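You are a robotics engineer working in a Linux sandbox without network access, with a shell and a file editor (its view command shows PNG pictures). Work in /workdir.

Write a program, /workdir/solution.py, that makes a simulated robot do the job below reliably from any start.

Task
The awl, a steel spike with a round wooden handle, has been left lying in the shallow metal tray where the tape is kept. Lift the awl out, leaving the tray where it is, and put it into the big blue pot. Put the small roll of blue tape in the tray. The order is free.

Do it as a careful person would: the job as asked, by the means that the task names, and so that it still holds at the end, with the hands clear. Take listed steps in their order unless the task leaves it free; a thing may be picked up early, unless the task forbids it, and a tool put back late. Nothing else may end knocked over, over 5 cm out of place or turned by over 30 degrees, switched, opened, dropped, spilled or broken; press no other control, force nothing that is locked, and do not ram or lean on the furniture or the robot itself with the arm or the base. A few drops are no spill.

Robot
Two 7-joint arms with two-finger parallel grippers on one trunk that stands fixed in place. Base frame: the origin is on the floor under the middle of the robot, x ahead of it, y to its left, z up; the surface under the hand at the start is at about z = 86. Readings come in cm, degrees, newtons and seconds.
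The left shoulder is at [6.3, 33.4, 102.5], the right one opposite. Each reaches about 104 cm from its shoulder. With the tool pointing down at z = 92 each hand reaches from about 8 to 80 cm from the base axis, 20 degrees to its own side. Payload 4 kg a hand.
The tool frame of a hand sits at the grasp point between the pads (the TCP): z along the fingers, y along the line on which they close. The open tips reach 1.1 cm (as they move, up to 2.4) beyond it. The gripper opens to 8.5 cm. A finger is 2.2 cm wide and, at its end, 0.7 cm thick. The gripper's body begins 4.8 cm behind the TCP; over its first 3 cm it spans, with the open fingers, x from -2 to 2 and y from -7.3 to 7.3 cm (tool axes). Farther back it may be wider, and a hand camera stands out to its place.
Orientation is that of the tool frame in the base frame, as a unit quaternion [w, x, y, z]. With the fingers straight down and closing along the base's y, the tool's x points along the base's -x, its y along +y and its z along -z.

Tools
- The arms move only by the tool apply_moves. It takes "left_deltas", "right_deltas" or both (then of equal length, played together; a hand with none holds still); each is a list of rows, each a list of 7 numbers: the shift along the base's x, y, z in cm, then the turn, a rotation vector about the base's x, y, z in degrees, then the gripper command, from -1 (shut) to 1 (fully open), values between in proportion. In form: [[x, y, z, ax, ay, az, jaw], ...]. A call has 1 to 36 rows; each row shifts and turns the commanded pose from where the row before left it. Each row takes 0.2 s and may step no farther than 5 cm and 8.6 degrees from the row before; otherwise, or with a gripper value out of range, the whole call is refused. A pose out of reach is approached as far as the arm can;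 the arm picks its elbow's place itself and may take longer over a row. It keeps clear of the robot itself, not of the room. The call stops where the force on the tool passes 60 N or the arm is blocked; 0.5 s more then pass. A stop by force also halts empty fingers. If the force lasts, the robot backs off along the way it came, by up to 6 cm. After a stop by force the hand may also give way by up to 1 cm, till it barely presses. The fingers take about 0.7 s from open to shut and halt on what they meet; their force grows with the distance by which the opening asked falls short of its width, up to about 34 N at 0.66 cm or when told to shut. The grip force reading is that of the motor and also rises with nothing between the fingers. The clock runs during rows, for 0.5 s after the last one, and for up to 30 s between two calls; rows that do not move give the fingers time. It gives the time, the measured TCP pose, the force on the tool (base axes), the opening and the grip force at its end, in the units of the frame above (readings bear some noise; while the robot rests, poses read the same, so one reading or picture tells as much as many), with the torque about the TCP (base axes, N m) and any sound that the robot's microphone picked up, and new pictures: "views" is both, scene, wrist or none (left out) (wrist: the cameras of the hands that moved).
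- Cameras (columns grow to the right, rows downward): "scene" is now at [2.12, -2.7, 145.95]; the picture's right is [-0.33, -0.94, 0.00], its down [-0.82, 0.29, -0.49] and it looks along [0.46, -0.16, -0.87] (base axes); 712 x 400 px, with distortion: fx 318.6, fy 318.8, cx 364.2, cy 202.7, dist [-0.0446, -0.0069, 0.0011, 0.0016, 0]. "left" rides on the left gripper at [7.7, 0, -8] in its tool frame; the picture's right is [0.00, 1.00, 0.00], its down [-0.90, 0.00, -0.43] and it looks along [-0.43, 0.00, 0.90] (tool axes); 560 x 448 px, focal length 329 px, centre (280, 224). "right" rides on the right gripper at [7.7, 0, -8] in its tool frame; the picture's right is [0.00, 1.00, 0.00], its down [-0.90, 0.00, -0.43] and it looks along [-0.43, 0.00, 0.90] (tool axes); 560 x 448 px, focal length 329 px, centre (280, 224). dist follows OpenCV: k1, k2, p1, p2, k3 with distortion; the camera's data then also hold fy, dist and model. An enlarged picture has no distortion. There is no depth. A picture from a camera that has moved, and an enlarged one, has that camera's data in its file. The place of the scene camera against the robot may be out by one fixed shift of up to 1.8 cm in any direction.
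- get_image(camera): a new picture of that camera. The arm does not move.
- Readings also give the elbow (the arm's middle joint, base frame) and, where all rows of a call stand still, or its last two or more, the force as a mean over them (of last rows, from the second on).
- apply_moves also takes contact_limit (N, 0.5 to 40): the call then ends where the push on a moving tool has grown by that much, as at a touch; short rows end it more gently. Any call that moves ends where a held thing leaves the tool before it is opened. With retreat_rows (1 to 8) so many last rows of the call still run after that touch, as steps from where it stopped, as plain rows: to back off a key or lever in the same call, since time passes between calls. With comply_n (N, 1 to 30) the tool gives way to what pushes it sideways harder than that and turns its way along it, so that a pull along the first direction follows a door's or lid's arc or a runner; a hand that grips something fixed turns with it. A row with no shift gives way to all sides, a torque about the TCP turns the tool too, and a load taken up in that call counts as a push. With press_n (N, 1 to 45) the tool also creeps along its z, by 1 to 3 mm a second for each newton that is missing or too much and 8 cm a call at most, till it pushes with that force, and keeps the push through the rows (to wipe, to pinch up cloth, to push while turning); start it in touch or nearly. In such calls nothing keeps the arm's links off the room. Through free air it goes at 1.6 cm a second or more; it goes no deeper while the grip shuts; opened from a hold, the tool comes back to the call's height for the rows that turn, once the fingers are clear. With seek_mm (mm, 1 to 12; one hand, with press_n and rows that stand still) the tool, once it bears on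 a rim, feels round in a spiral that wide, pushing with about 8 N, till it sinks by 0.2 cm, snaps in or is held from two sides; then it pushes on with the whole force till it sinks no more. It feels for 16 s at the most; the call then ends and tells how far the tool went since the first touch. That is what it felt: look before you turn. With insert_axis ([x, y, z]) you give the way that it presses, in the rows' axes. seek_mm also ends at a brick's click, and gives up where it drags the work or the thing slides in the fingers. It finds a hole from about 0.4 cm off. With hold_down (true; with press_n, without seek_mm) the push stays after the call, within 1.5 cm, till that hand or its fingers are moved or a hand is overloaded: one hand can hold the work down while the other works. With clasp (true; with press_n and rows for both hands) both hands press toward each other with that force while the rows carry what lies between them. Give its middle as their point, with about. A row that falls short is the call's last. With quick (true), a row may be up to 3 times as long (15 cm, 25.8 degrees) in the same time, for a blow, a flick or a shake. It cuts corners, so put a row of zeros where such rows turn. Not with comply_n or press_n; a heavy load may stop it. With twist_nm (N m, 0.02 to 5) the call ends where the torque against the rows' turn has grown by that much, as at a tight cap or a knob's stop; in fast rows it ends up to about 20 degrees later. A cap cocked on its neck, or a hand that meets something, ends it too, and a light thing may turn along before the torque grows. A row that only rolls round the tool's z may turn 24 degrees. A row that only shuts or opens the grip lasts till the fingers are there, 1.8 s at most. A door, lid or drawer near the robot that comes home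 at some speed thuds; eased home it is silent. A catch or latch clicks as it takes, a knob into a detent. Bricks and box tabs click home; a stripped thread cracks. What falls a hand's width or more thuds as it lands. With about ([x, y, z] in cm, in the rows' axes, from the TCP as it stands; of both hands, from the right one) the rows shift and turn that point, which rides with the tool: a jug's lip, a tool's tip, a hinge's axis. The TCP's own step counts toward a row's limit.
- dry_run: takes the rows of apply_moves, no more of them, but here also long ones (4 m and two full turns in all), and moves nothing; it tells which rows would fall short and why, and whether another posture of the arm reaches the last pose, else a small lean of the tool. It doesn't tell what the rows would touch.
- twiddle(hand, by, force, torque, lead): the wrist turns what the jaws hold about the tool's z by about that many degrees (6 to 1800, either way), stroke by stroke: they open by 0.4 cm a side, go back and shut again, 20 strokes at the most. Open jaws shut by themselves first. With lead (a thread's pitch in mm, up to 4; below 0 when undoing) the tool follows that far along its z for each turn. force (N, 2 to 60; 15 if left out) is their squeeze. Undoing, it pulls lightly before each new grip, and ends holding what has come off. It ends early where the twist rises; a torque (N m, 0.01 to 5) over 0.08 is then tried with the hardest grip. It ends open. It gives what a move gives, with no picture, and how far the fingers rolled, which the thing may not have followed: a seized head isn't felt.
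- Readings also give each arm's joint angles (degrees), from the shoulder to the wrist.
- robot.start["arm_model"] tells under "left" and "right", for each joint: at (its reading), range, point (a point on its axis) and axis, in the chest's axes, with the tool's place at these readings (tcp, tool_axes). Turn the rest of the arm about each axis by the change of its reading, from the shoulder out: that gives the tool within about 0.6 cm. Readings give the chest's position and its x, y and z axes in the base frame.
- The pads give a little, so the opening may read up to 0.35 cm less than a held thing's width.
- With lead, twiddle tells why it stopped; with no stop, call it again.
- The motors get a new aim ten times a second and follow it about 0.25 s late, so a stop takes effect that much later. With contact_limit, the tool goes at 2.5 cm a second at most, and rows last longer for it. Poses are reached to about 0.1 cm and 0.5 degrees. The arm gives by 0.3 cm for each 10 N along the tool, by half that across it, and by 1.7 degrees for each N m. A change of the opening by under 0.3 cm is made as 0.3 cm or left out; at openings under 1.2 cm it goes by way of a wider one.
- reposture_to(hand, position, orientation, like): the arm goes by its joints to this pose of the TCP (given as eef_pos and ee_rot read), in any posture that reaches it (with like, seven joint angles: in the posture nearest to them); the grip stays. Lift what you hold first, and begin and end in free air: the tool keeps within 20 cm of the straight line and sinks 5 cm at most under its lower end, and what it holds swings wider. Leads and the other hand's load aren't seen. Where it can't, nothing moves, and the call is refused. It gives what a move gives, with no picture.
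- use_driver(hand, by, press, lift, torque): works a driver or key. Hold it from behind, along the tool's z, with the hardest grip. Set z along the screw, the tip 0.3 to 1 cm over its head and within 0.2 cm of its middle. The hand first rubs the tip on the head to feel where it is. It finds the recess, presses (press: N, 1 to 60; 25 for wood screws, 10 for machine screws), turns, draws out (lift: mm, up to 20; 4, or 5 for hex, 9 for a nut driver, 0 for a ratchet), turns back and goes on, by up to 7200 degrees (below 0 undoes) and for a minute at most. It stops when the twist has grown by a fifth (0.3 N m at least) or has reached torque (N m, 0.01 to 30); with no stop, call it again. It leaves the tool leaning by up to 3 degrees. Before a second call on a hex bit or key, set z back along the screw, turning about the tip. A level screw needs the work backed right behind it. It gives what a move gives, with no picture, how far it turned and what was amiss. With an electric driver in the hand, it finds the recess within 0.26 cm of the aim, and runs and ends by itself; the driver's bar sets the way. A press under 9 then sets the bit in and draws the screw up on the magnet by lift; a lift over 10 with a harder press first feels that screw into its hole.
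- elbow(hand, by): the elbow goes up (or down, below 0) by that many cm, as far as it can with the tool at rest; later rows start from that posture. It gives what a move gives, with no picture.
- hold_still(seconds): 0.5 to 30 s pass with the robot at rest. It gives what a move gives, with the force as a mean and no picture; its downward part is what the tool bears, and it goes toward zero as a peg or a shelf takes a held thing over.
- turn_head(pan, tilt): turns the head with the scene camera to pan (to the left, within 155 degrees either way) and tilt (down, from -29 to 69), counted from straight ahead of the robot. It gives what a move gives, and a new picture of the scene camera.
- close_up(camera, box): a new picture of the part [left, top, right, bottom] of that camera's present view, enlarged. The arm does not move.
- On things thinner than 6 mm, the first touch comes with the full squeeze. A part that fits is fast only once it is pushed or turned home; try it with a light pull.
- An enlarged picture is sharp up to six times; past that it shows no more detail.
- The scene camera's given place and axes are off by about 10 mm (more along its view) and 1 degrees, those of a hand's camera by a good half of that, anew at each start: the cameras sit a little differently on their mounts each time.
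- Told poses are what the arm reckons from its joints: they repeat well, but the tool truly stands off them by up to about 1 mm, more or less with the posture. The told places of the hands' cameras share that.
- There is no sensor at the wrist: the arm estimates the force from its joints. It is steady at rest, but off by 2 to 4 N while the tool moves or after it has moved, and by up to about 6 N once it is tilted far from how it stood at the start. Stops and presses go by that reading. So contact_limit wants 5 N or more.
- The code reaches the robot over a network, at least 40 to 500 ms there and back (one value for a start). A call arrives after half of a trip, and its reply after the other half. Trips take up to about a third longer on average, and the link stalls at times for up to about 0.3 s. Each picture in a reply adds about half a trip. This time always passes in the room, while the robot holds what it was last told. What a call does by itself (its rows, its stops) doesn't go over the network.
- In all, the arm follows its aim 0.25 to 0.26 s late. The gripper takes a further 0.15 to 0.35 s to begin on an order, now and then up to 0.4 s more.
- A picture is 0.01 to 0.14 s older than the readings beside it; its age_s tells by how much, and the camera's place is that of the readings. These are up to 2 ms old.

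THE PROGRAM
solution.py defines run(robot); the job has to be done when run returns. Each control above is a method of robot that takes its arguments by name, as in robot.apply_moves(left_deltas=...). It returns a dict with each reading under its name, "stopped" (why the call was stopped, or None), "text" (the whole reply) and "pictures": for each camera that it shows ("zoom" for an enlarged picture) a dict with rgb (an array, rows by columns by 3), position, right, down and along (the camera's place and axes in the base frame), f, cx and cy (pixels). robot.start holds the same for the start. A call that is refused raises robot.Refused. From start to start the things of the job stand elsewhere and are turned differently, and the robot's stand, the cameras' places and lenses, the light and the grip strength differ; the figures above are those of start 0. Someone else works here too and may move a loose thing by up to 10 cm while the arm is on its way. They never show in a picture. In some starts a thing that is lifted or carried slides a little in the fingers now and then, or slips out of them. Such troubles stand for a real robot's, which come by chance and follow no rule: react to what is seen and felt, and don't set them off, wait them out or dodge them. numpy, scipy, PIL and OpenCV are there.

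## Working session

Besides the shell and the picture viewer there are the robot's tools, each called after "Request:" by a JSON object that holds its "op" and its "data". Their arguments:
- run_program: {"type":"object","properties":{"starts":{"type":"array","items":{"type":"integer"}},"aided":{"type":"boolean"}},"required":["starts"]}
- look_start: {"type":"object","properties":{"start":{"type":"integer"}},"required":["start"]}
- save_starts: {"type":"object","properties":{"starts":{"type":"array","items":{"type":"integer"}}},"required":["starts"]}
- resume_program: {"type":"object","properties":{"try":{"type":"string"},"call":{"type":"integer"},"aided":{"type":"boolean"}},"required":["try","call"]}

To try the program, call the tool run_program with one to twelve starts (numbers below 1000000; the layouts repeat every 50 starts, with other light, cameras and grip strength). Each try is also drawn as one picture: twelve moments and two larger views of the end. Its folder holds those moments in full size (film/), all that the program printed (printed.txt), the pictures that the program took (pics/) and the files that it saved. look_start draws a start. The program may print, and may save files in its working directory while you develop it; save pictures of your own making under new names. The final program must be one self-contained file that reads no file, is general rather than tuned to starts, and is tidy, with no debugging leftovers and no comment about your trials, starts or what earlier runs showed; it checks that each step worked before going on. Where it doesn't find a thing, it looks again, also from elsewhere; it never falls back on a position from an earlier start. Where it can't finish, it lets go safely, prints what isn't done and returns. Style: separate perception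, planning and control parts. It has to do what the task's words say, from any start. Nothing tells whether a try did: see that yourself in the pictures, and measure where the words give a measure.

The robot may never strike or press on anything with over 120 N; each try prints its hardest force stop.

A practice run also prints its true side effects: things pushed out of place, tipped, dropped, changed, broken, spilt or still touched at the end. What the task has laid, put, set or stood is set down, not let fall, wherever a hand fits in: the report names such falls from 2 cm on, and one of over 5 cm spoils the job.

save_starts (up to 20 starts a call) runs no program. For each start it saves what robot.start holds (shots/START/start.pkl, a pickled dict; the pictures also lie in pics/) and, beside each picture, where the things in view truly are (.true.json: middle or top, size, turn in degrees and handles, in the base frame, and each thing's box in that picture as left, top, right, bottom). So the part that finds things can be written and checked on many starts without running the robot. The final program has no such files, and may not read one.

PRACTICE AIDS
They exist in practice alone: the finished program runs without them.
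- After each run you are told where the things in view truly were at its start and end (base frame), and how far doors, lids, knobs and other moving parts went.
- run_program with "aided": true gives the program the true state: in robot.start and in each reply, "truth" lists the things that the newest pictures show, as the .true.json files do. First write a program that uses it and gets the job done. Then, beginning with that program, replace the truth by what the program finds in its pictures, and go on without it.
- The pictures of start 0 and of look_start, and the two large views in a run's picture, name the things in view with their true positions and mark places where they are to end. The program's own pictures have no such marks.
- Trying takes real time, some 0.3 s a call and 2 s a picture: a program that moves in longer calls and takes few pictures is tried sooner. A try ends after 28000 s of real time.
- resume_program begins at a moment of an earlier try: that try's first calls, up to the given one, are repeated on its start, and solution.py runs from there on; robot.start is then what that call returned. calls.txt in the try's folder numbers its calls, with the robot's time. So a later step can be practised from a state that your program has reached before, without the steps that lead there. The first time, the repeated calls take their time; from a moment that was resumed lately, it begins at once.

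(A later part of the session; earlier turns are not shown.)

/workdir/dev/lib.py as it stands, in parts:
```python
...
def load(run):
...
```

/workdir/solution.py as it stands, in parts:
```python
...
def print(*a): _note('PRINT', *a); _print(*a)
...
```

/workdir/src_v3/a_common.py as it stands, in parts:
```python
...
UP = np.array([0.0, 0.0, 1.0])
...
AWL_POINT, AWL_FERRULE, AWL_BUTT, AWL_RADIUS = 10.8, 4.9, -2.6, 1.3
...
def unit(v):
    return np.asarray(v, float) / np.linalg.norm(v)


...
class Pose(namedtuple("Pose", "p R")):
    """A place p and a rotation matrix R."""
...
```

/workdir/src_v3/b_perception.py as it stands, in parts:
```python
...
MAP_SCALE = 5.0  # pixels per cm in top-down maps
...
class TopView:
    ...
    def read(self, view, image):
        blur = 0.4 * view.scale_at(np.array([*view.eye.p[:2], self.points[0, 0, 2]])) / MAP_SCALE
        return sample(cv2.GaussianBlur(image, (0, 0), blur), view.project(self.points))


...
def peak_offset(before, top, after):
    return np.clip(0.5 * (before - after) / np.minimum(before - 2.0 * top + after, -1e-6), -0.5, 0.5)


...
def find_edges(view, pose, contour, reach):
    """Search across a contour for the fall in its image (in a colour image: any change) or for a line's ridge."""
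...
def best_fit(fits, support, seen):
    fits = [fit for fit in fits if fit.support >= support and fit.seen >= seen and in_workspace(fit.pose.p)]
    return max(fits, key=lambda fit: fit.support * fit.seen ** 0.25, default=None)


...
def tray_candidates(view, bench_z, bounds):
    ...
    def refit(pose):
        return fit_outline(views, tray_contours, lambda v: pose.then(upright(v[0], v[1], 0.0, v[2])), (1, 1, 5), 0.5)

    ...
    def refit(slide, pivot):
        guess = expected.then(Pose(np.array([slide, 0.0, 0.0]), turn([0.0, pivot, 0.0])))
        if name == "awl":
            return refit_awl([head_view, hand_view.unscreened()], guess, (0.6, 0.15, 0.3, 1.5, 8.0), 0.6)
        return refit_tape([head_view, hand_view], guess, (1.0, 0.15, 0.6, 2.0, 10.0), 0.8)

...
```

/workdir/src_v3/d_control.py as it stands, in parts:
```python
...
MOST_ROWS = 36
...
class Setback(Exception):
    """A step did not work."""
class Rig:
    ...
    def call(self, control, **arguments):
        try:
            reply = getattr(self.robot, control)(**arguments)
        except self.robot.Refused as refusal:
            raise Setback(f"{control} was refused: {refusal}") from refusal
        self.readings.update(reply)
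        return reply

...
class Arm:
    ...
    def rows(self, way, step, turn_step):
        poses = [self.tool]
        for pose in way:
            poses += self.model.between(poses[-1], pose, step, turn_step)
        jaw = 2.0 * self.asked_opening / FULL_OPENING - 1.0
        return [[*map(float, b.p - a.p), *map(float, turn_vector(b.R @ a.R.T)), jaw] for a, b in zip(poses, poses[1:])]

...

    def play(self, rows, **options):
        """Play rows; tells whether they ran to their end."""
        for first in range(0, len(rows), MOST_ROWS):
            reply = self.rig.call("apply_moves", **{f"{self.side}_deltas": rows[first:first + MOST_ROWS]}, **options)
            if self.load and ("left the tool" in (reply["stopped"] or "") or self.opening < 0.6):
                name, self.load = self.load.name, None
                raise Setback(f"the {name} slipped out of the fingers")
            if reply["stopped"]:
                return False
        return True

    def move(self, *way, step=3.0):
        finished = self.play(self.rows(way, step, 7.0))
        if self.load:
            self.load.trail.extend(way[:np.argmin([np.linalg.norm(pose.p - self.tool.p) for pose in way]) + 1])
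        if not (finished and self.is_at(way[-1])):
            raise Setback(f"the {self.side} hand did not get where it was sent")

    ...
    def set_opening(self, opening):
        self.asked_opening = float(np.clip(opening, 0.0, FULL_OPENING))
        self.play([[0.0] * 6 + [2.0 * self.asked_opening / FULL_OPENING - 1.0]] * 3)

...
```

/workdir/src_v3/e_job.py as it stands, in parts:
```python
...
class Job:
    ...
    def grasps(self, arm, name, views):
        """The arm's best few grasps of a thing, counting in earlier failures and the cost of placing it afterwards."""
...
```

```bash
cd /workdir && python3 dev/show.py 011_start27 56 130 | cut -c1-230 | grep -v "find pot\|look left$\|look scene$" | head -60
```

```text
57 apply_mov take>hover>move t75.0 l [49.6 19.7 91.4] w8.53 F[-1  2  0] q[ 25  28  12  97  -6  56 -26] 
58 look scene [awl [38.1, -19.0, 91.2] -92.0 51] [pot [38.2, -19.1, 91.0] 38.0 0] [tape [41.1, 19.2, 86.9] -72.0 0] [tray [44.0, 0.0, 87.1] -90.0 0]
       find tape 2 ([41.21, 19.25, 86.95], 'x', [0.0, -0.0, 1.0], 's0.93 v1.00') 0.1s
60 apply_mov take>hover>bring_up>travel>rise>move t78.6 l [ 49.6  19.7 102.9] w8.53 F[-2  1  1] q[ 25  21  12  84  -5  76 -27] 
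62 apply_mov take>hover>bring_up>travel>move t79.9 l [ 41.1  19.2 103.1] w8.53 F[1 1 2] q[ 30  10  10  98  -2  72 -34] 
       find tape 2 ([41.18, 19.24, 87.02], 'x', [0.04, 0.02, 1.0], 's1.00 v1.00') 0.1s
       find tray 2 ([43.96, 0.07, 86.03], 'x', [0.0, 1.0, 0.0], 's0.82 v1.00') 0.0s
66 apply_mov take>hover>move t83.4 l [41.2 19.2 91.5] w8.53 F[-1  1 -1] q[ 30  19  11 111  -4  51 -47] 
       find tape 2 ([41.21, 19.24, 86.89], 'x', [0.01, 0.0, 1.0], 's0.98 v1.00') 0.1s
69 apply_mov take>grip>move t84.7 l [41.2 19.2 91. ] w8.53 F[-1  1  2] q[ 30  19  11 111  -5  50 -46] 
70 apply_mov take>grip>feel_towards t86.9 l [41.2 19.2 88. ] w8.53 F[0 0 1] q[ 30  22  12 114  -6  45 -44] 
71 apply_mov take>grip>set_opening t89.2 l [41.2 19.2 88. ] w6.08 F[0 0 2] q[ 30  22  12 114  -7  44 -44] 
72 apply_mov take>move t90.7 l [41.2 19.2 92.8] w3.43 F[-1  1  0] q[ 31  17  13 110  -5  53 -45] stopped in row 4 (left hand): the held thing left the tool; the commanded pose is now the measured one
       PRINT Trying again: the tape slipped out of the fingers.
73 apply_mov park>travel>rise>move t92.9 l [ 41.3  19.2 103. ] w0.00 F[0 1 0] q[ 32  11  13  98  -2  72 -48] 
75 apply_mov park>travel>move t96.5 l [ 30.   44.1 114.1] w8.53 F[ 1 -1 -1] q[ 15 -10  32  96   5  92  67] 
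76 look scene [tape [41.0, 19.6, 86.9] -73.0 0]
       find tray 1 ([44.05, 0.03, 86.03], 'x', [0.01, 1.0, 0.0], 's0.80 v1.00') 0.0s
       find tape 1 ([40.99, 19.63, 87.08], 'x', [0.01, 0.0, 1.0], 's1.00 v1.00') 0.0s
78 apply_mov take>hover>bring_up>travel>move t100.5 l [ 41.   19.7 103. ] w8.53 F[-1  1  1] q[34 10 17 98 -3 72 88] 
       find tape 2 ([40.94, 19.59, 87.18], 'x', [0.02, -0.02, 1.0], 's1.00 v1.00') 0.1s
       find tray 2 ([44.05, 0.02, 86.03], 'x', [0.01, 1.0, 0.0], 's0.80 v1.00') 0.0s
82 apply_mov take>hover>move t104.0 l [40.9 19.5 91.5] w8.53 F[0 1 0] q[ 34  18  16 112  -6  50  76] 
       find tape 2 ([40.95, 19.63, 86.93], 'x', [0.0, -0.0, 1.0], 's0.98 v1.00') 0.1s
85 apply_mov take>grip>move t105.2 l [41.  19.7 90.9] w8.53 F[-1  0  2] q[ 33  19  16 112  -7  50  76] 
86 apply_mov take>grip>feel_towards t107.5 l [41.  19.6 88. ] w8.53 F[-1  0  2] q[ 32  22  15 114  -8  45  77] 
87 apply_mov take>grip>set_opening t109.6 l [41.  19.6 88. ] w6.03 F[-1  0  1] q[ 32  22  15 115  -8  44  77] 
88 apply_mov take>move t111.0 l [41.  19.6 92.8] w6.03 F[1 1 0] q[ 35  17  18 110  -6  53  76] 
90 apply_mov set_down>move t115.5 l [44.1 -0.1 92.4] w6.01 F[0 2 0] q[ 61  35  34  86 -21  66 -22] 
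91 look scene [tape [43.9, 0.0, 90.1] 14.0 1]
       in hand tape ([43.94, -0.05, 89.99], 'shift', [0.13, -0.02, -1.62], 'turn', [0.0, -1.0, -0.0], 's0.98 v0.84')
       find tray 2 ([43.96, 0.01, 86.03], 'x', [0.01, 1.0, 0.0], 's0.84 v0.49') 0.0s
94 apply_mov set_down>move t116.8 l [44.  -0.  92.6] w6.01 F[-1  1 -1] q[ 61  35  34  86 -21  66 -22] 
96 apply_mov set_down>move t118.0 l [44.1 -0.  94.2] w6.01 F[0 1 1] q[ 62  33  35  86 -19  66 -24] 
97 look scene [tape [44.0, -0.1, 91.9] 14.0 1]
99 look scene [tape [44.0, 0.0, 91.8] 14.0 1]
       in hand tape ([44.07, -0.05, 91.8], 'shift', [-0.08, 0.06, 0.04], 'turn', [-0.0, 0.0, 0.0], 's1.00 v0.83')
       find tray 2 ([43.93, 0.01, 86.03], 'x', [0.01, 1.0, 0.0], 's0.86 v0.54') 0.0s
100 apply_mov set_down>lower>move t119.3 l [44.   0.1 94.1] w6.01 F[0 0 1] q[ 62  34  35  85 -20  67 -24] 
101 apply_mov set_down>lower>feel_towards t122.3 l [44.   0.1 89.7] w6.01 F[0 1 4] q[ 62  37  34  89 -22  61 -21] 
102 apply_mov set_down>release>set_opening t123.9 l [44.   0.1 89.6] w7.05 F[0 2 2] q[ 62  37  34  89 -22  60 -21] 
103 apply_mov set_down>move t125.1 l [43.9  0.  92.6] w7.05 F[-1  2  0] q[ 62  34  35  87 -21  65 -23] 
104 apply_mov look_down_at>bring_up>travel>rise>move t127.1 l [ 43.9   0.1 103. ] w7.05 F[-1  2  0] q[ 62  29  36  75 -17  81 -26] 
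106 apply_mov look_down_at>bring_up>travel>move t130.8 l [ 44.    0.1 109. ] w8.53 F[-1  2  0] q[51 27 17 64 -7 90 56] 
107 look left [tape [43.9, 0.0, 87.3] 14.0 0]
       find tray 1 ([43.99, 0.01, 86.03], 'x', [-0.0, 1.0, 0.0], 's0.92 v1.00') 0.0s
       find tape 1 ([43.88, -0.0, 87.56], 'x', [0.04, -0.04, 1.0], 's0.82 v1.00') 0.0s
109 apply_mov park>travel>move t134.3 l [ 30.  44. 114.] w8.53 F[-1  0  0] q[ 30 -12  43  97   8  92  63] 
       PRINT Done: the awl is in the pot and the tape lies in the tray.
```

```bash
cd /workdir && python3 - <<'E'
import re
p='src/d_control.py'; s=open(p).read()
old=s[s.index("    def play(self"):s.index("    def move(self")]
new='''    def play(self, rows, **options):
        """Play rows; tells whether they ran to their end. If the load is lost, the fingers open where they are."""
        width = self.opening
        for first in range(0, len(rows), MOST_ROWS):
            reply = self.rig.call("apply_moves", **{f"{self.side}_deltas": rows[first:first + MOST_ROWS]}, **options)
            if self.load and ("left the tool" in (reply["stopped"] or "") or self.opening < 0.6):
                name, self.load = self.load.name, None
                self.set_opening(width)
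                raise Setback(f"the {name} slipped out of the fingers")
            if reply["stopped"]:
                return False
        return True

'''
s=s.replace(old,new); open(p,'w').write(s)
E
dev/build.sh; awk 'length>120{print FILENAME": "FNR": "length": "$0}' src/*; python3 -m pyflakes solution.py 2>&1 | head; python3 - <<'E'
import ast,re
s=open('/workdir/solution.py').read(); t=ast.parse(s)
names=set()
for n in ast.walk(t):
    if isinstance(n,(ast.FunctionDef,ast.ClassDef)): names.add(n.name)
    if isinstance(n,ast.Name) and isinstance(n.ctx,ast.Store): names.add(n.id)
    if isinstance(n,ast.Attribute) and isinstance(n.ctx,ast.Store): names.add(n.attr)
    if isinstance(n,ast.alias): names.add(n.asname or n.name)
print([n for n in names if len(re.findall(r'\b'+n+r'\b',s))<2])
E
sed -n 160,171p src/b_perception.py
```

```text
1387 solution.py
src/b_perception.py: 8: 123: Contour = namedtuple("Contour", "points normals image contrast line", defaults=[0.0])  # line: its half width, if it is one
src/b_perception.py: 151: 122:                 shift = [a - reach + peak_offset(*score[a - 1:a + 2, b]), b - reach + peak_offset(*score[a, b - 1:b + 2])]
src/b_perception.py: 258: 121:         edges = [find_edges(view, pose, contour, share * reach) for view in views for contour in contours_of(view, pose)]
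src/b_perception.py: 400: 122:     return near or best_fit([refit(pose) for view in views for pose in tray_candidates(view, bench_z, bounds)], 0.55, 0.5)
src/c_planning.py: 191: 124:                 grasps.append(grasp._replace(cost=grasp.cost + (slant + abs(lean)) / 15.0 + 8.0 * max(clutter - 0.15, 0.0)))
src/c_planning.py: 235: 121:     return [awl.p + (AWL_POINT + 0.7) * unit((1.0 - share) * awl.R[:, 0] - share * UP) for share in np.linspace(0, 1, 7)]
src/d_control.py: 10: 121: Load = namedtuple("Load", "name hold trail")  # hold: its pose in the tool frame; trail: the tool's poses since the grasp
src/d_control.py: 67: 125:         return Pose(np.array(self.rig.readings[f"{self.side}_eef_pos"], float), Rotation.from_quat([x, y, z, w]).as_matrix())
python3.13: No module named pyflakes
[]
    return np.clip(0.5 * (before - after) / np.minimum(before - 2.0 * top + after, -1e-6), -0.5, 0.5)


def calibrate(views):
    """Correct the cameras' mounts so that their views of the bench agree.

    Gives the bench's height and, for each camera, how many spots agree with another view.
    """
    cameras = list(dict.fromkeys(view.camera for view in views))
    spread = np.concatenate([camera.spread for camera in cameras] + [[0.15]])
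    values = np.zeros(len(spread))
```

```bash
cd /workdir && python3 - <<'E'
def rep(p,a,b):
    s=open(p).read(); assert s.count(a)==1,(p,a); open(p,'w').write(s.replace(a,b))
B,C,D='src/b_perception.py','src/c_planning.py','src/d_control.py'
rep(B,'''Contour = namedtuple("Contour", "points normals image contrast line", defaults=[0.0])  # line: its half width, if it is one''',
'''Contour = namedtuple("Contour", "points normals image contrast line", defaults=[0.0])  # line: a line's half width''')
rep(B,'''                shift = [a - reach + peak_offset(*score[a - 1:a + 2, b]), b - reach + peak_offset(*score[a, b - 1:b + 2])]
                here.append(grid.points[r, c])
                there.append(grid.points[r, c] + np.array([*shift, 0.0]) / MAP_SCALE)
''','''                peak = a + peak_offset(*score[a - 1:a + 2, b]), b + peak_offset(*score[a, b - 1:b + 2])
                here.append(grid.points[r, c])
                there.append(grid.points[r, c] + np.append(np.subtract(peak, reach), 0.0) / MAP_SCALE)
''')
rep(B,'''        edges = [find_edges(view, pose, contour, share * reach) for view in views for contour in contours_of(view, pose)]
''','''        edges = [find_edges(view, pose, contour, share * reach)
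                 for view in views for contour in contours_of(view, pose)]
''')
rep(B,'''    return near or best_fit([refit(pose) for view in views for pose in tray_candidates(view, bench_z, bounds)], 0.55, 0.5)
''','''    candidates = (pose for view in views for pose in tray_candidates(view, bench_z, bounds))
    return near or best_fit(map(refit, candidates), 0.55, 0.5)
''')
rep(C,'''                grasps.append(grasp._replace(cost=grasp.cost + (slant + abs(lean)) / 15.0 + 8.0 * max(clutter - 0.15, 0.0)))
''','''                oddness = (slant + abs(lean)) / 15.0 + 8.0 * max(clutter - 0.15, 0.0)
                grasps.append(grasp._replace(cost=grasp.cost + oddness))
''')
rep(C,'''    return [awl.p + (AWL_POINT + 0.7) * unit((1.0 - share) * awl.R[:, 0] - share * UP) for share in np.linspace(0, 1, 7)]
''','''    return [awl.p + (AWL_POINT + 0.7) * unit(direction) for direction in np.linspace(awl.R[:, 0], -UP, 7)]
''')
rep(D,'''Load = namedtuple("Load", "name hold trail")  # hold: its pose in the tool frame; trail: the tool's poses since the grasp''',
'''Load = namedtuple("Load", "name hold trail")  # hold: its pose in the tool frame; trail: the tool's way since the grasp''')
rep(D,'''        return Pose(np.array(self.rig.readings[f"{self.side}_eef_pos"], float), Rotation.from_quat([x, y, z, w]).as_matrix())
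''','''        place = np.array(self.rig.readings[f"{self.side}_eef_pos"], float)
        return Pose(place, Rotation.from_quat([x, y, z, w]).as_matrix())
''')
E
awk 'length>120{print FILENAME": "FNR": "length": "$0}' src/*; dev/build.sh dev/hook.py; rm -rf runs/00[1-7]_*/pics
```

```text
1430 solution.py
```

Request:
{"op": "run_program", "data": {"starts": [70,71,72,73,74,75,76,77,78,79,100,101], "aided": true}}

```text
start 70: the program ran to its end; ended at 569 s after 497 calls; force stops 0; side effects: none; picture: runs/014_start70/film.png
truly, at the start (base frame, cm): awl middle [34.6, 2.0, 88.1], turned -91.0 degrees; slop pot middle [34.2, -18.9, 91.0], turned -90.0 degrees; insulating tape middle [28.8, 24.6, 86.9], turned -147.0 degrees; scrap tray top [34.0, 5.0, 86.4], turned -90.0 degrees; wire brush middle [49.6, -2.0, 87.8], turned -87.0 degrees; scrap tray middle [34.0, 5.0, 87.1], turned -90.0 degrees; mixing cup middle [57.0, -36.0, 89.0], turned -90.0 degrees; blue mop brush middle [66.4, 1.0, 86.8], turned -86.0 degrees; wash pot middle [70.0, -35.0, 88.3], turned -90.0 degrees; rinse tin middle [77.2, -16.5, 90.1], turned -90.0 degrees; stirring stick middle [54.0, -46.0, 86.1], turned -15.0 degrees; sponge middle [65.0, 19.0, 87.6]; middle bench drawer middle [40.1, -1.0, 73.9], slid to 0.0 (shut 0.0, open 33.0)
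truly, at the end (base frame, cm): awl middle [34.6, 1.6, 88.2], turned -91.0 degrees; slop pot middle [34.2, -18.9, 91.0], turned -90.0 degrees; insulating tape middle [28.9, 24.6, 86.9], turned -147.0 degrees; scrap tray top [34.0, 5.0, 86.4], turned -90.0 degrees; foam offcut middle [46.0, 61.0, 86.5], turned -90.0 degrees; foam offcut middle [50.0, 56.9, 86.5], turned -90.0 degrees; stirring stick middle [54.0, -46.0, 86.1], turned -15.0 degrees; mixing cup middle [57.0, -36.0, 89.0], turned -90.0 degrees; water jug middle [57.0, -62.0, 93.2], turned 10.0 degrees; foam offcut middle [50.0, 65.0, 86.5], turned -90.0 degrees; sand pot middle [61.5, 42.5, 89.0], turned -90.0 degrees; left bench drawer middle [40.1, 47.7, 73.9], slid to 0.0 (shut 0.0, open 33.0); right bench drawer middle [40.1, -49.7, 73.9], slid to 0.0 (shut 0.0, open 33.0)
truly, parts that move: middle bench drawer slides from 0 (shut) to 330 (open) mm: 0 at the start, 0 to 0 on the way, 0 at the end; left bench drawer slides from 0 (shut) to 330 (open) mm: 0 at the start, 0 to 0 on the way, 0 at the end; right bench drawer slides from 0 (shut) to 330 (open) mm: 0 at the start, 0 to 0 on the way, 0 at the end
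Trying again: the tape would not go into the tray.
Trying again: the tape would not go into the tray.
Trying again: the tape would not go into the tray.
Trying again: the tape would not go into the tray.
Trying again: the tape would not go into the tray.
Trying again: the tape would not go into the tray.
Not done: the tape is not in the tray (the tape would not go into the tray).

start 71: the program ran to its end; ended at 119 s after 78 calls; force stops 0; side effects: none; picture: runs/014_start71/film.png
truly, at the start (base frame, cm): awl middle [34.6, -3.0, 88.1], turned -91.0 degrees; slop pot middle [25.7, -30.9, 91.0], turned -147.0 degrees; insulating tape middle [30.0, 21.1, 86.9], turned -17.0 degrees; scrap tray top [34.0, 0.0, 86.4], turned -90.0 degrees; scrap tray middle [34.0, 0.0, 87.1], turned -90.0 degrees; wire brush middle [49.6, -7.0, 87.8], turned -87.0 degrees; sponge middle [65.0, 14.0, 87.6]; blue mop brush middle [66.4, -4.0, 86.8], turned -86.0 degrees; mixing cup middle [57.0, -41.0, 89.0], turned -90.0 degrees; middle bench drawer middle [40.1, -6.0, 73.9], slid to 0.0 (shut 0.0, open 33.0); craft mat middle [78.8, 0.3, 86.1], turned -90.0 degrees; green paint brush middle [79.0, -3.1, 86.6], turned -126.0 degrees; sand pot middle [61.5, 37.5, 89.0], turned -90.0 degrees; stirring stick middle [54.0, -51.0, 86.1], turned -15.0 degrees
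truly, at the end (base frame, cm): awl middle [25.4, -30.9, 91.2], turned -73.0 degrees; slop pot middle [25.7, -31.0, 91.0], turned -147.0 degrees; insulating tape middle [34.0, 0.0, 87.3], turned 104.0 degrees; scrap tray top [34.0, 0.0, 86.4], turned -90.0 degrees; foam offcut middle [46.0, 56.0, 86.5], turned -90.0 degrees; foam offcut middle [50.0, 51.9, 86.5], turned -90.0 degrees; mixing cup middle [57.0, -41.0, 89.0], turned -90.0 degrees; stirring stick middle [54.0, -51.0, 86.1], turned -15.0 degrees; foam offcut middle [50.0, 60.0, 86.5], turned -90.0 degrees; water jug middle [57.0, -67.0, 93.2], turned 10.0 degrees; sand pot middle [61.5, 37.5, 89.0], turned -90.0 degrees; left bench drawer middle [40.1, 42.7, 73.9], slid to 0.0 (shut 0.0, open 33.0); right bench drawer middle [40.1, -54.7, 73.9], slid to 0.0 (shut 0.0, open 33.0)
truly, parts that move: middle bench drawer slides from 0 (shut) to 330 (open) mm: 0 at the start, 0 to 0 on the way, 0 at the end; left bench drawer slides from 0 (shut) to 330 (open) mm: 0 at the start, 0 to 0 on the way, 0 at the end; right bench drawer slides from 0 (shut) to 330 (open) mm: 0 at the start, 0 to 0 on the way, 0 at the end
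Done: the awl is in the pot and the tape lies in the tray.

start 72: the program ran to its end; ended at 116 s after 87 calls; force stops 0; side effects: none; picture: runs/014_start72/film.png
truly, at the start (base frame, cm): awl middle [44.6, -3.0, 88.1], turned -91.0 degrees; slop pot middle [48.8, -39.9, 91.0], turned -79.0 degrees; insulating tape middle [47.4, 18.2, 86.9], turned -121.0 degrees; scrap tray top [44.0, 0.0, 86.4], turned -90.0 degrees; scrap tray middle [44.0, 0.0, 87.1], turned -90.0 degrees; wire brush middle [59.6, -7.0, 87.8], turned -87.0 degrees; sponge middle [75.0, 14.0, 87.6]
truly, at the end (base frame, cm): awl middle [48.7, -39.7, 91.2], turned -85.0 degrees; slop pot middle [48.8, -39.8, 91.0], turned -79.0 degrees; insulating tape middle [44.0, 0.0, 87.3], turned -136.0 degrees; scrap tray top [44.0, 0.0, 86.4], turned -90.0 degrees; foam offcut middle [56.0, 56.0, 86.5], turned -90.0 degrees; foam offcut middle [60.0, 51.9, 86.5], turned -90.0 degrees; foam offcut middle [60.0, 60.0, 86.5], turned -90.0 degrees; stirring stick middle [64.0, -51.0, 86.1], turned -15.0 degrees; left bench drawer middle [50.1, 42.7, 73.9], slid to 0.0 (shut 0.0, open 33.0)
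truly, parts that move: left bench drawer slides from 0 (shut) to 330 (open) mm: 0 at the start, 0 to 0 on the way, 0 at the end; middle bench drawer slides from 0 (shut) to 330 (open) mm: 0 at the start, 0 to 0 on the way, 0 at the end; right bench drawer slides from 0 (shut) to 330 (open) mm: 0 at the start, 0 to 0 on the way, 0 at the end
Done: the awl is in the pot and the tape lies in the tray.

start 73: the program ran to its end; ended at 137 s after 87 calls; force stops 0; side effects: none; picture: runs/014_start73/film.png
truly, at the start (base frame, cm): awl middle [34.6, 7.0, 88.1], turned -91.0 degrees; slop pot middle [27.0, -30.9, 91.0], turned 22.0 degrees; insulating tape middle [44.3, 32.4, 86.9], turned 64.0 degrees; scrap tray top [34.0, 10.0, 86.4], turned -90.0 degrees; scrap tray middle [34.0, 10.0, 87.1], turned -90.0 degrees; mixing cup middle [57.0, -31.0, 89.0], turned -90.0 degrees; wire brush middle [49.6, 3.0, 87.8], turned -87.0 degrees; stirring stick middle [54.0, -41.0, 86.1], turned -15.0 degrees; wash pot middle [70.0, -30.0, 88.3], turned -90.0 degrees; sponge middle [65.0, 24.0, 87.6]; middle bench drawer middle [40.1, 4.0, 73.9], slid to 0.0 (shut 0.0, open 33.0); blue mop brush middle [66.4, 6.0, 86.8], turned -86.0 degrees; water jug middle [57.0, -57.0, 93.2], turned 10.0 degrees; sanding block middle [69.0, -43.0, 87.5], turned -8.0 degrees
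truly, at the end (base frame, cm): awl middle [27.1, -30.8, 91.2], turned -80.0 degrees; slop pot middle [27.0, -31.0, 91.0], turned 22.0 degrees; insulating tape middle [33.9, 10.0, 87.3], turned 83.0 degrees; scrap tray top [34.0, 10.0, 86.4], turned -90.0 degrees; water jug middle [57.0, -57.0, 93.2], turned 10.0 degrees; stirring stick middle [54.0, -41.0, 86.1], turned -15.0 degrees; foam offcut middle [50.0, 61.9, 86.5], turned -90.0 degrees; foam offcut middle [46.0, 66.0, 86.5], turned -90.0 degrees; mixing cup middle [57.0, -31.0, 89.0], turned -90.0 degrees; sand pot middle [61.5, 47.5, 89.0], turned -90.0 degrees; right bench drawer middle [40.1, -44.7, 73.9], slid to 0.0 (shut 0.0, open 33.0); left bench drawer middle [40.1, 52.7, 73.9], slid to 0.0 (shut 0.0, open 33.0); foam offcut middle [50.0, 70.0, 86.5], turned -90.0 degrees; scrap tray middle [34.0, 10.0, 87.1], turned -90.0 degrees
truly, parts that move: middle bench drawer slides from 0 (shut) to 330 (open) mm: 0 at the start, 0 to 0 on the way, 0 at the end; left bench drawer slides from 0 (shut) to 330 (open) mm: 0 at the start, 0 to 0 on the way, 0 at the end; right bench drawer slides from 0 (shut) to 330 (open) mm: 0 at the start, 0 to 0 on the way, 0 at the end
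Done: the awl is in the pot and the tape lies in the tray.

start 74: the program ran to its end; ended at 99 s after 78 calls; force stops 0; side effects: none; picture: runs/014_start74/film.png
truly, at the start (base frame, cm): awl middle [39.6, 2.0, 88.1], turned -91.0 degrees; slop pot middle [39.0, -38.8, 91.0], turned 40.0 degrees; insulating tape middle [46.4, 34.0, 86.9], turned -121.0 degrees; scrap tray top [39.0, 5.0, 86.4], turned -90.0 degrees; scrap tray middle [39.0, 5.0, 87.1], turned -90.0 degrees; wire brush middle [54.6, -2.0, 87.8], turned -87.0 degrees
truly, at the end (base frame, cm): awl middle [38.9, -38.7, 91.2], turned -105.0 degrees; slop pot middle [39.0, -38.9, 91.0], turned 40.0 degrees; insulating tape middle [38.9, 5.0, 87.3], turned -127.0 degrees; scrap tray top [39.0, 5.0, 86.4], turned -90.0 degrees; foam offcut middle [51.0, 61.0, 86.5], turned -90.0 degrees; foam offcut middle [55.0, 56.9, 86.5], turned -90.0 degrees; stirring stick middle [59.0, -46.0, 86.1], turned -15.0 degrees; mixing cup middle [62.0, -36.0, 89.0], turned -90.0 degrees; water jug middle [62.0, -62.0, 93.2], turned 10.0 degrees; foam offcut middle [55.0, 65.0, 86.5], turned -90.0 degrees; left bench drawer middle [45.1, 47.7, 73.9], slid to 0.0 (shut 0.0, open 33.0); right bench drawer middle [45.1, -49.7, 73.9], slid to 0.0 (shut 0.0, open 33.0); sand pot middle [66.5, 42.5, 89.0], turned -90.0 degrees
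truly, parts that move: left bench drawer slides from 0 (shut) to 330 (open) mm: 0 at the start, 0 to 0 on the way, 0 at the end; right bench drawer slides from 0 (shut) to 330 (open) mm: 0 at the start, 0 to 0 on the way, 0 at the end; middle bench drawer slides from 0 (shut) to 330 (open) mm: 0 at the start, 0 to 0 on the way, 0 at the end
Done: the awl is in the pot and the tape lies in the tray.

start 75: the program ran to its end; ended at 118 s after 78 calls; force stops 0; side effects: none; picture: runs/014_start75/film.png
truly, at the start (base frame, cm): awl middle [34.6, -3.0, 88.1], turned -91.0 degrees; slop pot middle [38.6, -45.2, 91.0], turned 71.0 degrees; insulating tape middle [30.9, 23.6, 86.9], turned -64.0 degrees; scrap tray top [34.0, 0.0, 86.4], turned -90.0 degrees; wire brush middle [49.6, -7.0, 87.8], turned -87.0 degrees; scrap tray middle [34.0, 0.0, 87.1], turned -90.0 degrees; sponge middle [65.0, 14.0, 87.6]; blue mop brush middle [66.4, -4.0, 86.8], turned -86.0 degrees; mixing cup middle [57.0, -41.0, 89.0], turned -90.0 degrees; middle bench drawer middle [40.1, -6.0, 73.9], slid to 0.0 (shut 0.0, open 33.0); green paint brush middle [79.0, -3.1, 86.6], turned -126.0 degrees; craft mat middle [78.8, 0.3, 86.1], turned -90.0 degrees
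truly, at the end (base frame, cm): awl middle [38.6, -45.3, 91.1], turned -111.0 degrees; slop pot middle [38.5, -45.4, 91.0], turned 69.0 degrees; insulating tape middle [33.8, 0.0, 87.3], turned -46.0 degrees; scrap tray top [34.0, 0.0, 86.4], turned -90.0 degrees; foam offcut middle [46.0, 56.0, 86.5], turned -90.0 degrees; foam offcut middle [50.0, 51.9, 86.5], turned -90.0 degrees; mixing cup middle [57.0, -41.0, 89.0], turned -90.0 degrees; stirring stick middle [54.0, -51.0, 86.1], turned -15.0 degrees; foam offcut middle [50.0, 60.0, 86.5], turned -90.0 degrees; water jug middle [57.0, -67.0, 93.2], turned 10.0 degrees; sand pot middle [61.5, 37.5, 89.0], turned -90.0 degrees; left bench drawer middle [40.1, 42.7, 73.9], slid to 0.0 (shut 0.0, open 33.0); right bench drawer middle [40.1, -54.7, 73.9], slid to 0.0 (shut 0.0, open 33.0)
truly, parts that move: middle bench drawer slides from 0 (shut) to 330 (open) mm: 0 at the start, 0 to 0 on the way, 0 at the end; left bench drawer slides from 0 (shut) to 330 (open) mm: 0 at the start, 0 to 0 on the way, 0 at the end; right bench drawer slides from 0 (shut) to 330 (open) mm: 0 at the start, 0 to 0 on the way, 0 at the end
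Done: the awl is in the pot and the tape lies in the tray.

start 76: the program ran to its end; ended at 103 s after 78 calls; force stops 0; side effects: none; picture: runs/014_start76/film.png
truly, at the start (base frame, cm): awl middle [44.6, 2.0, 88.1], turned -91.0 degrees; slop pot middle [42.1, -29.0, 91.0], turned 161.0 degrees; insulating tape middle [52.9, 28.1, 86.9], turned 28.0 degrees; scrap tray top [44.0, 5.0, 86.4], turned -90.0 degrees; scrap tray middle [44.0, 5.0, 87.1], turned -90.0 degrees; wire brush middle [59.6, -2.0, 87.8], turned -87.0 degrees; mixing cup middle [67.0, -36.0, 89.0], turned -90.0 degrees; middle bench drawer middle [50.1, -1.0, 73.9], slid to 0.0 (shut 0.0, open 33.0)
truly, at the end (base frame, cm): awl middle [42.4, -28.9, 91.2], turned -93.0 degrees; slop pot middle [42.1, -29.0, 91.0], turned 161.0 degrees; insulating tape middle [43.9, 5.0, 87.3], turned 74.0 degrees; scrap tray top [44.0, 5.0, 86.4], turned -90.0 degrees; foam offcut middle [56.0, 61.0, 86.5], turned -90.0 degrees; foam offcut middle [60.0, 56.9, 86.5], turned -90.0 degrees; stirring stick middle [64.0, -46.0, 86.1], turned -15.0 degrees
truly, parts that move: middle bench drawer slides from 0 (shut) to 330 (open) mm: 0 at the start, 0 to 0 on the way, 0 at the end; left bench drawer slides from 0 (shut) to 330 (open) mm: 0 at the start, 0 to 0 on the way, 0 at the end; right bench drawer slides from 0 (shut) to 330 (open) mm: 0 at the start, 0 to 0 on the way, 0 at the end
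Done: the awl is in the pot and the tape lies in the tray.

start 77: the program ran to its end; ended at 141 s after 97 calls; force stops 0; side effects: none; picture: runs/014_start77/film.png
truly, at the start (base frame, cm): awl middle [44.6, -3.0, 88.1], turned -91.0 degrees; slop pot middle [38.2, -19.2, 91.0], turned 38.0 degrees; insulating tape middle [49.6, 19.8, 86.9], turned -71.0 degrees; scrap tray top [44.0, 0.0, 86.4], turned -90.0 degrees; scrap tray middle [44.0, 0.0, 87.1], turned -90.0 degrees; wire brush middle [59.6, -7.0, 87.8], turned -87.0 degrees
truly, at the end (base frame, cm): awl middle [38.2, -19.2, 91.1], turned -90.0 degrees; slop pot middle [38.1, -19.3, 91.0], turned 38.0 degrees; insulating tape middle [44.0, 0.1, 87.3], turned -76.0 degrees; scrap tray top [44.0, 0.0, 86.4], turned -90.0 degrees; foam offcut middle [56.0, 56.0, 86.5], turned -90.0 degrees; foam offcut middle [60.0, 51.9, 86.5], turned -90.0 degrees; foam offcut middle [60.0, 60.0, 86.5], turned -90.0 degrees; stirring stick middle [64.0, -51.0, 86.1], turned -15.0 degrees
truly, parts that move: left bench drawer slides from 0 (shut) to 330 (open) mm: 0 at the start, 0 to 0 on the way, 0 at the end; middle bench drawer slides from 0 (shut) to 330 (open) mm: 0 at the start, 0 to 0 on the way, 0 at the end; right bench drawer slides from 0 (shut) to 330 (open) mm: 0 at the start, 0 to 0 on the way, 0 at the end
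Trying again: the tape slipped out of the fingers.
Done: the awl is in the pot and the tape lies in the tray.

start 78: the program ran to its end; ended at 110 s after 78 calls; force stops 0; side effects: none; picture: runs/014_start78/film.png
truly, at the start (base frame, cm): awl middle [44.6, -3.0, 88.1], turned -91.0 degrees; slop pot middle [53.4, -40.0, 91.0], turned 6.0 degrees; insulating tape middle [52.9, 12.7, 86.9], turned -100.0 degrees; scrap tray top [44.0, 0.0, 86.4], turned -90.0 degrees; scrap tray middle [44.0, 0.0, 87.1], turned -90.0 degrees; wire brush middle [59.6, -7.0, 87.8], turned -87.0 degrees; mixing cup middle [67.0, -41.0, 89.0], turned -90.0 degrees; stirring stick middle [64.0, -51.0, 86.1], turned -15.0 degrees; sponge middle [75.0, 14.0, 87.6]; middle bench drawer middle [50.1, -6.0, 73.9], slid to 0.0 (shut 0.0, open 33.0); blue mop brush middle [76.4, -4.0, 86.8], turned -86.0 degrees
truly, at the end (base frame, cm): awl middle [53.4, -39.9, 91.2], turned -89.0 degrees; slop pot middle [53.4, -40.0, 91.0], turned 6.0 degrees; insulating tape middle [43.9, -0.2, 87.3], turned -129.0 degrees; scrap tray top [44.0, 0.0, 86.4], turned -90.0 degrees; foam offcut middle [56.0, 56.0, 86.5], turned -90.0 degrees; foam offcut middle [60.0, 51.9, 86.5], turned -90.0 degrees; foam offcut middle [60.0, 60.0, 86.5], turned -90.0 degrees; stirring stick middle [64.0, -51.0, 86.1], turned -15.0 degrees
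truly, parts that move: middle bench drawer slides from 0 (shut) to 330 (open) mm: 0 at the start, 0 to 0 on the way, 0 at the end; left bench drawer slides from 0 (shut) to 330 (open) mm: 0 at the start, 0 to 0 on the way, 0 at the end; right bench drawer slides from 0 (shut) to 330 (open) mm: 0 at the start, 0 to 0 on the way, 0 at the end
Done: the awl is in the pot and the tape lies in the tray.

start 79: the program ran to its end; ended at 122 s after 84 calls; force stops 0; side effects: none; picture: runs/014_start79/film.png
truly, at the start (base frame, cm): awl middle [39.6, 7.0, 88.1], turned -91.0 degrees; slop pot middle [42.3, -27.5, 91.0], turned 113.0 degrees; insulating tape middle [45.6, 29.2, 86.9], turned -33.0 degrees; scrap tray top [39.0, 10.0, 86.4], turned -90.0 degrees; scrap tray middle [39.0, 10.0, 87.1], turned -90.0 degrees; wire brush middle [54.6, 3.0, 87.8], turned -87.0 degrees; mixing cup middle [62.0, -31.0, 89.0], turned -90.0 degrees; middle bench drawer middle [45.1, 4.0, 73.9], slid to 0.0 (shut 0.0, open 33.0)
truly, at the end (base frame, cm): awl middle [42.4, -27.6, 91.1], turned -93.0 degrees; slop pot middle [42.3, -27.7, 91.0], turned 113.0 degrees; insulating tape middle [38.9, 10.0, 87.3], turned -33.0 degrees; scrap tray top [39.0, 10.0, 86.4], turned -90.0 degrees; water jug middle [62.0, -57.0, 93.2], turned 10.0 degrees; stirring stick middle [59.0, -41.0, 86.1], turned -15.0 degrees; foam offcut middle [51.0, 66.0, 86.5], turned -90.0 degrees; foam offcut middle [55.0, 61.9, 86.5], turned -90.0 degrees; right bench drawer middle [45.1, -44.7, 73.9], slid to 0.0 (shut 0.0, open 33.0); mixing cup middle [62.0, -31.0, 89.0], turned -90.0 degrees; left bench drawer middle [45.1, 52.7, 73.9], slid to 0.0 (shut 0.0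, open 33.0); scrap tray middle [39.0, 10.0, 87.1], turned -90.0 degrees; sand pot middle [66.5, 47.5, 89.0], turned -90.0 degrees
truly, parts that move: middle bench drawer slides from 0 (shut) to 330 (open) mm: 0 at the start, 0 to 0 on the way, 0 at the end; left bench drawer slides from 0 (shut) to 330 (open) mm: 0 at the start, 0 to 0 on the way, 0 at the end; right bench drawer slides from 0 (shut) to 330 (open) mm: 0 at the start, 0 to 0 on the way, 0 at the end
Done: the awl is in the pot and the tape lies in the tray.

start 100: the program ran to its end; ended at 119 s after 93 calls; force stops 0; side effects: none; picture: runs/014_start100/film.png
truly, at the start (base frame, cm): awl middle [39.6, 7.0, 88.1], turned -91.0 degrees; slop pot middle [39.8, -41.7, 91.0], turned 35.0 degrees; insulating tape middle [33.8, 27.6, 86.9], turned 28.0 degrees; scrap tray top [39.0, 10.0, 86.4], turned -90.0 degrees; scrap tray middle [39.0, 10.0, 87.1], turned -90.0 degrees; wire brush middle [54.6, 3.0, 87.8], turned -87.0 degrees; mixing cup middle [62.0, -31.0, 89.0], turned -90.0 degrees; middle bench drawer middle [45.1, 4.0, 73.9], slid to 0.0 (shut 0.0, open 33.0); stirring stick middle [59.0, -41.0, 86.1], turned -15.0 degrees
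truly, at the end (base frame, cm): awl middle [39.8, -41.5, 91.2], turned -104.0 degrees; slop pot middle [39.8, -41.7, 91.0], turned 35.0 degrees; insulating tape middle [38.8, 10.1, 87.3], turned -16.0 degrees; scrap tray top [39.0, 10.0, 86.4], turned -90.0 degrees; water jug middle [62.0, -57.0, 93.2], turned 10.0 degrees; stirring stick middle [59.0, -41.0, 86.1], turned -15.0 degrees; foam offcut middle [51.0, 66.0, 86.5], turned -90.0 degrees; foam offcut middle [55.0, 61.9, 86.5], turned -90.0 degrees; mixing cup middle [62.0, -31.0, 89.0], turned -90.0 degrees; right bench drawer middle [45.1, -44.7, 73.9], slid to 0.0 (shut 0.0, open 33.0); left bench drawer middle [45.1, 52.7, 73.9], slid to 0.0 (shut 0.0, open 33.0); scrap tray middle [39.0, 10.0, 87.1], turned -90.0 degrees; sand pot middle [66.5, 47.5, 89.0], turned -90.0 degrees
truly, parts that move: middle bench drawer slides from 0 (shut) to 330 (open) mm: 0 at the start, 0 to 0 on the way, 0 at the end; left bench drawer slides from 0 (shut) to 330 (open) mm: 0 at the start, 0 to 0 on the way, 0 at the end; right bench drawer slides from 0 (shut) to 330 (open) mm: 0 at the start, 0 to 0 on the way, 0 at the end
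Done: the awl is in the pot and the tape lies in the tray.

start 101: the program ran to its end; ended at 319 s after 202 calls; force stops 0; side effects: none; picture: runs/014_start101/film.png
truly, at the start (base frame, cm): awl middle [39.6, 2.0, 88.1], turned -91.0 degrees; slop pot middle [38.8, -35.2, 91.0], turned 116.0 degrees; insulating tape middle [35.1, 19.2, 86.9], turned -106.0 degrees; scrap tray top [39.0, 5.0, 86.4], turned -90.0 degrees; scrap tray middle [39.0, 5.0, 87.1], turned -90.0 degrees; wire brush middle [54.6, -2.0, 87.8], turned -87.0 degrees; blue mop brush middle [71.4, 1.0, 86.8], turned -86.0 degrees; sponge middle [70.0, 19.0, 87.6]; middle bench drawer middle [45.1, -1.0, 73.9], slid to 0.0 (shut 0.0, open 33.0)
truly, at the end (base frame, cm): awl middle [38.9, -35.2, 91.2], turned -113.0 degrees; slop pot middle [38.7, -35.3, 91.0], turned 117.0 degrees; insulating tape middle [39.0, 4.9, 87.3], turned -121.0 degrees; scrap tray top [39.0, 5.1, 86.4], turned -90.0 degrees; foam offcut middle [51.0, 61.0, 86.5], turned -90.0 degrees; foam offcut middle [55.0, 56.9, 86.5], turned -90.0 degrees; stirring stick middle [59.0, -46.0, 86.1], turned -15.0 degrees; mixing cup middle [62.0, -36.0, 89.0], turned -90.0 degrees; water jug middle [62.0, -62.0, 93.2], turned 10.0 degrees; foam offcut middle [55.0, 65.0, 86.5], turned -90.0 degrees; left bench drawer middle [45.1, 47.7, 73.9], slid to 0.0 (shut 0.0, open 33.0); right bench drawer middle [45.1, -49.7, 73.9], slid to 0.0 (shut 0.0, open 33.0); sand pot middle [66.5, 42.5, 89.0], turned -90.0 degrees
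truly, parts that move: middle bench drawer slides from 0 (shut) to 330 (open) mm: 0 at the start, 0 to 0 on the way, 0 at the end; left bench drawer slides from 0 (shut) to 330 (open) mm: 0 at the start, 0 to 0 on the way, 0 at the end; right bench drawer slides from 0 (shut) to 330 (open) mm: 0 at the start, 0 to 0 on the way, 0 at the end
Trying again: the awl would not go into the pot.
Trying again: the awl slipped out of the fingers.
Done: the awl is in the pot and the tape lies in the tray.
```

```bash
cd /workdir && python3 dev/sum.py 014 | cut -c1-330; python3 dev/show.py 014_start70 10 64 | cut -c1-230
```

```text
014_start70 497 z85.99 pot0.9 tray0.81 tape0.98 | 41:STOP(lower) stopped in row 6 (left hand): the force on the too; 49:STOP(lower) stopped in row 7 (left hand): the force on the too; 57:STOP(lower) stopped in row 7 (left hand): the force on the too; 65:STOP(lower) stopped in row 7 (left hand): the force on the too; 73:STOP(lowe
014_start71 78 z86.00 pot0.96 tray0.8 tape0.92 awl0.92 | 
014_start72 87 z86.00 pot0.92 tray0.81 tape0.96 awl0.93 | 
014_start73 87 z85.99 pot0.97 tray0.78 tape0.9 awl0.94 | 
014_start74 78 z86.00 pot0.89 tray0.73 tape0.95 awl0.95 | 
014_start75 78 z85.96 pot0.97 tray0.78 tape0.85 awl0.93 | 
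014_start76 78 z86.06 pot0.88 tray0.71 tape0.82 awl0.94 | 70:STOP(lower) stopped in row 12 (left hand): the force on the to
014_start77 97 z86.01 pot0.89 tray0.75 tape0.95 awl0.9 | 65:STOP(set_down) stopped in row 1 (left hand): the held thing left ; 66:Trying again: the tape slipped out of the fingers.
014_start78 78 z86.06 pot1.0 tray0.79 tape0.92 awl0.92 | 
014_start79 84 z86.05 pot0.92 tray0.63 tape0.98 awl0.93 | 
014_start100 93 z86.09 pot0.99 tray0.7 tape0.75 awl0.93 | 77:slid tape [0.07, -0.01, -1.54] [1.0, -2.0, 0.0]
014_start101 202 z86.03 pot0.88 tray0.81 tape0.91 awl0.87 | 36:in hand awl None; 41:in hand awl None; 42:STOP(lower) stopped in row 6 (right hand): the force on the to; 48:in hand awl None; 53:in hand awl None; 54:STOP(lower) stopped in row 5 (right hand): the force on the to; 60:in hand awl None; 65:in hand awl None; 66:STOP(lo
11 apply_mov move t16.4 r [ 38. -28. 110.] w8.53 F[1 1 0] q[17  9  4 88  5 94 27] 
12 look right [awl [34.6, 2.0, 88.1] -91.0 11] [pot [34.2, -18.9, 91.0] -90.0 0] [tape [28.8, 24.6, 86.9] -147.0 0] [tray [34.0, 5.0, 87.1] -90.0 0]
14 apply_mov park>travel>move t18.9 r [ 30.  -44.  114.1] w8.53 F[1 2 0] q[ 0 -8 21 96  3 92 71] 
15 look 
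       cal 85.99 [1266, 876, 1155]
16 look scene
       find pot 1 ([34.13, -19.01, 85.99], 'x', [1.0, 0.0, 0.0], 's0.92 v1.00') 0.0s
       find tray 1 ([33.91, 5.0, 85.99], 'x', [-0.0, 1.0, 0.0], 's0.82 v1.00') 1.1s
       find tape 1 ([28.65, 24.61, 87.05], 'x', [0.01, 0.01, 1.0], 's1.00 v1.00') 0.0s
       find pot 1 ([34.13, -19.01, 85.99], 'x', [1.0, 0.0, 0.0], 's0.92 v1.00') 0.0s
18 apply_mov search_awl>look_down_at>bring_up>travel>move t28.5 r [ 34.6   6.3 109. ] w8.53 F[1 0 0] q[ 43  25 -18  67   7  89  44] 
19 look right
       find pot 1 ([34.19, -19.04, 85.99], 'x', [1.0, 0.0, 0.0], 's0.98 v0.85') 0.0s
21 apply_mov survey>park>travel>move t33.2 r [ 30.1 -44.  113.9] w8.53 F[0 2 0] q[ 0 -8 21 96  3 91 71] 
22 look scene
       find pot 1 ([34.13, -19.01, 85.99], 'x', [1.0, 0.0, 0.0], 's0.93 v1.00') 0.0s
       find tray 1 ([33.91, 5.0, 85.99], 'x', [0.0, 1.0, 0.0], 's0.82 v1.00') 0.0s
       find tape 1 ([28.65, 24.61, 87.05], 'x', [0.01, 0.01, 1.0], 's1.00 v1.00') 0.0s
24 apply_mov take>hover>bring_up>travel>move t36.4 l [ 28.6  24.5 103.1] w8.53 F[0 0 3] q[ 20  -7   0 116   0  71  70] 
25 look scene
26 look left
       find tape 2 ([28.68, 24.6, 87.05], 'x', [0.02, -0.02, 1.0], 's1.00 v1.00') 0.1s
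       find tray 2 ([33.91, 5.0, 85.99], 'x', [0.0, 1.0, 0.0], 's0.83 v1.00') 0.0s
28 apply_mov take>hover>move t39.3 l [28.8 24.7 91.4] w8.53 F[1 0 3] q[ 19   2  -1 132   0  45  70] 
29 look scene
30 look left
       find tape 2 ([28.69, 24.57, 86.99], 'x', [0.01, -0.0, 1.0], 's1.00 v1.00') 0.1s
31 apply_mov take>grip>move t41.0 l [28.7 24.6 91. ] w8.53 F[1 1 3] q[ 19   3  -1 133   0  44  70] 
32 apply_mov take>grip>feel_towards t43.3 l [28.7 24.5 87.9] w8.53 F[0 0 2] q[ 19   8  -1 136   0  37  69] 
33 apply_mov take>grip>set_opening t45.5 l [28.7 24.5 87.9] w6.20 F[0 0 2] q[ 19   8  -1 136   0  36  70] 
34 apply_mov take>move t47.0 l [28.7 24.5 92.8] w6.20 F[0 0 0] q[ 18   1  -1 130   0  49  70] 
36 apply_mov set_down>move t51.8 l [33.9  5.  92.5] w6.20 F[-1  1  2] q[ 47  20   2 106  -1  54 -44] 
37 look scene [tape [33.9, 4.9, 91.6] -57.0 0]
38 look left
39 look scene
       in hand tape ([33.77, 4.9, 91.54], 'shift', [0.09, 0.08, -0.15], 'turn', [-0.0, -1.0, -0.0], 's0.97 v0.81')
       find tray 2 ([33.92, 5.03, 85.99], 'x', [0.01, 1.0, 0.0], 's0.84 v0.51') 0.0s
40 apply_mov set_down>lower>move t53.7 l [34.1  5.2 92.5] w6.20 F[-1  0  2] q[ 47  19   3 107   0  53 -45] 
41 apply_mov set_down>lower>feel_towards t55.6 l [34.1  5.1 90.8] w6.20 F[-1 -1  3] q[ 49  21   5 109  -1  49 -44] stopped in row 6 (left hand): the force on the tool changed by as much as was asked; the commanded pose now lies on
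42 apply_mov set_down>move t56.8 l [34.   5.1 92.6] w6.20 F[-1 -1  1] q[ 49  19   5 108  -1  52 -44] 
44 apply_mov set_down>move t58.1 l [34.1  5.1 92.7] w6.20 F[ 0 -1  1] q[ 49  19   4 107  -1  53 -43] 
45 look scene [tape [34.0, 5.0, 91.7] -57.0 1]
46 look left [tape [34.1, 5.0, 91.7] -57.0 1]
47 look scene
       in hand tape ([33.94, 5.04, 91.73], 'shift', [0.03, -0.05, 0.06], 'turn', [0.0, 0.0, 0.0], 's0.99 v0.79')
       find tray 2 ([33.91, 5.03, 85.99], 'x', [0.0, 1.0, 0.0], 's0.82 v0.48') 0.0s
48 apply_mov set_down>lower>move t60.1 l [34.1  5.1 92.7] w6.20 F[ 0 -1  1] q[ 49  19   5 107  -1  53 -44] 
49 apply_mov set_down>lower>feel_towards t62.2 l [34.1  5.1 90.8] w6.20 F[ 0 -1  3] q[ 48  21   4 109  -1  50 -43] stopped in row 7 (left hand): the force on the tool changed by as much as was asked; the commanded pose now lies on
50 apply_mov set_down>move t63.4 l [34.   5.1 92.8] w6.20 F[1 0 0] q[ 48  19   4 107  -1  53 -43] 
52 apply_mov set_down>move t64.8 l [34.1  5.  92.6] w6.20 F[0 0 0] q[ 48  19   4 107  -1  53 -44] 
53 look scene
54 look left
55 look scene
       in hand tape ([33.96, 4.98, 91.67], 'shift', [0.02, 0.01, 0.0], 'turn', [-0.0, 0.0, -0.0], 's0.99 v0.80')
       find tray 2 ([33.89, 5.01, 85.99], 'x', [0.0, 1.0, 0.0], 's0.83 v0.48') 0.0s
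56 apply_mov set_down>lower>move t66.8 l [34.   5.  92.6] w6.20 F[1 0 0] q[ 49  19   4 108  -1  53 -44] 
57 apply_mov set_down>lower>feel_towards t69.0 l [34.1  5.1 90.8] w6.20 F[0 0 4] q[ 48  21   4 109  -1  50 -43] stopped in row 7 (left hand): the force on the tool changed by as much as was asked; the commanded pose now lies on th
58 apply_mov set_down>move t70.1 l [34.   5.1 92.6] w6.20 F[-1  1  0] q[ 48  19   4 107  -1  53 -44] 
60 apply_mov set_down>move t71.5 l [34.2  5.1 92.7] w6.20 F[-2  0  1] q[ 48  19   4 107  -1  53 -43] 
61 look scene [awl [34.6, 2.0, 88.1] -91.0 10] [tape [34.1, 5.0, 91.8] -57.0 1]
62 look left [tape [34.1, 5.0, 91.7] -57.0 1]
63 look scene [tape [34.1, 5.0, 91.8] -57.0 1]
       in hand tape ([33.98, 5.03, 91.74], 'shift', [0.02, 0.01, -0.05], 'turn', [0.0, -0.0, -0.0], 's0.99 v0.80')
       find tray 2 ([33.9, 5.04, 85.99], 'x', [0.01, 1.0, 0.0], 's0.83 v0.48') 0.0s
64 apply_mov set_down>lower>move t73.4 l [34.   5.1 92.7] w6.20 F[-1  0  1] q[ 49  19   4 107  -1  53 -44] 
65 apply_mov set_down>lower>feel_towards t75.6 l [34.1  5.  90.8] w6.20 F[0 0 2] q[ 48  21   4 109  -1  50 -44] stopped in row 7 (left hand): the force on the tool changed by as much as was asked; the commanded pose now lies on th
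```

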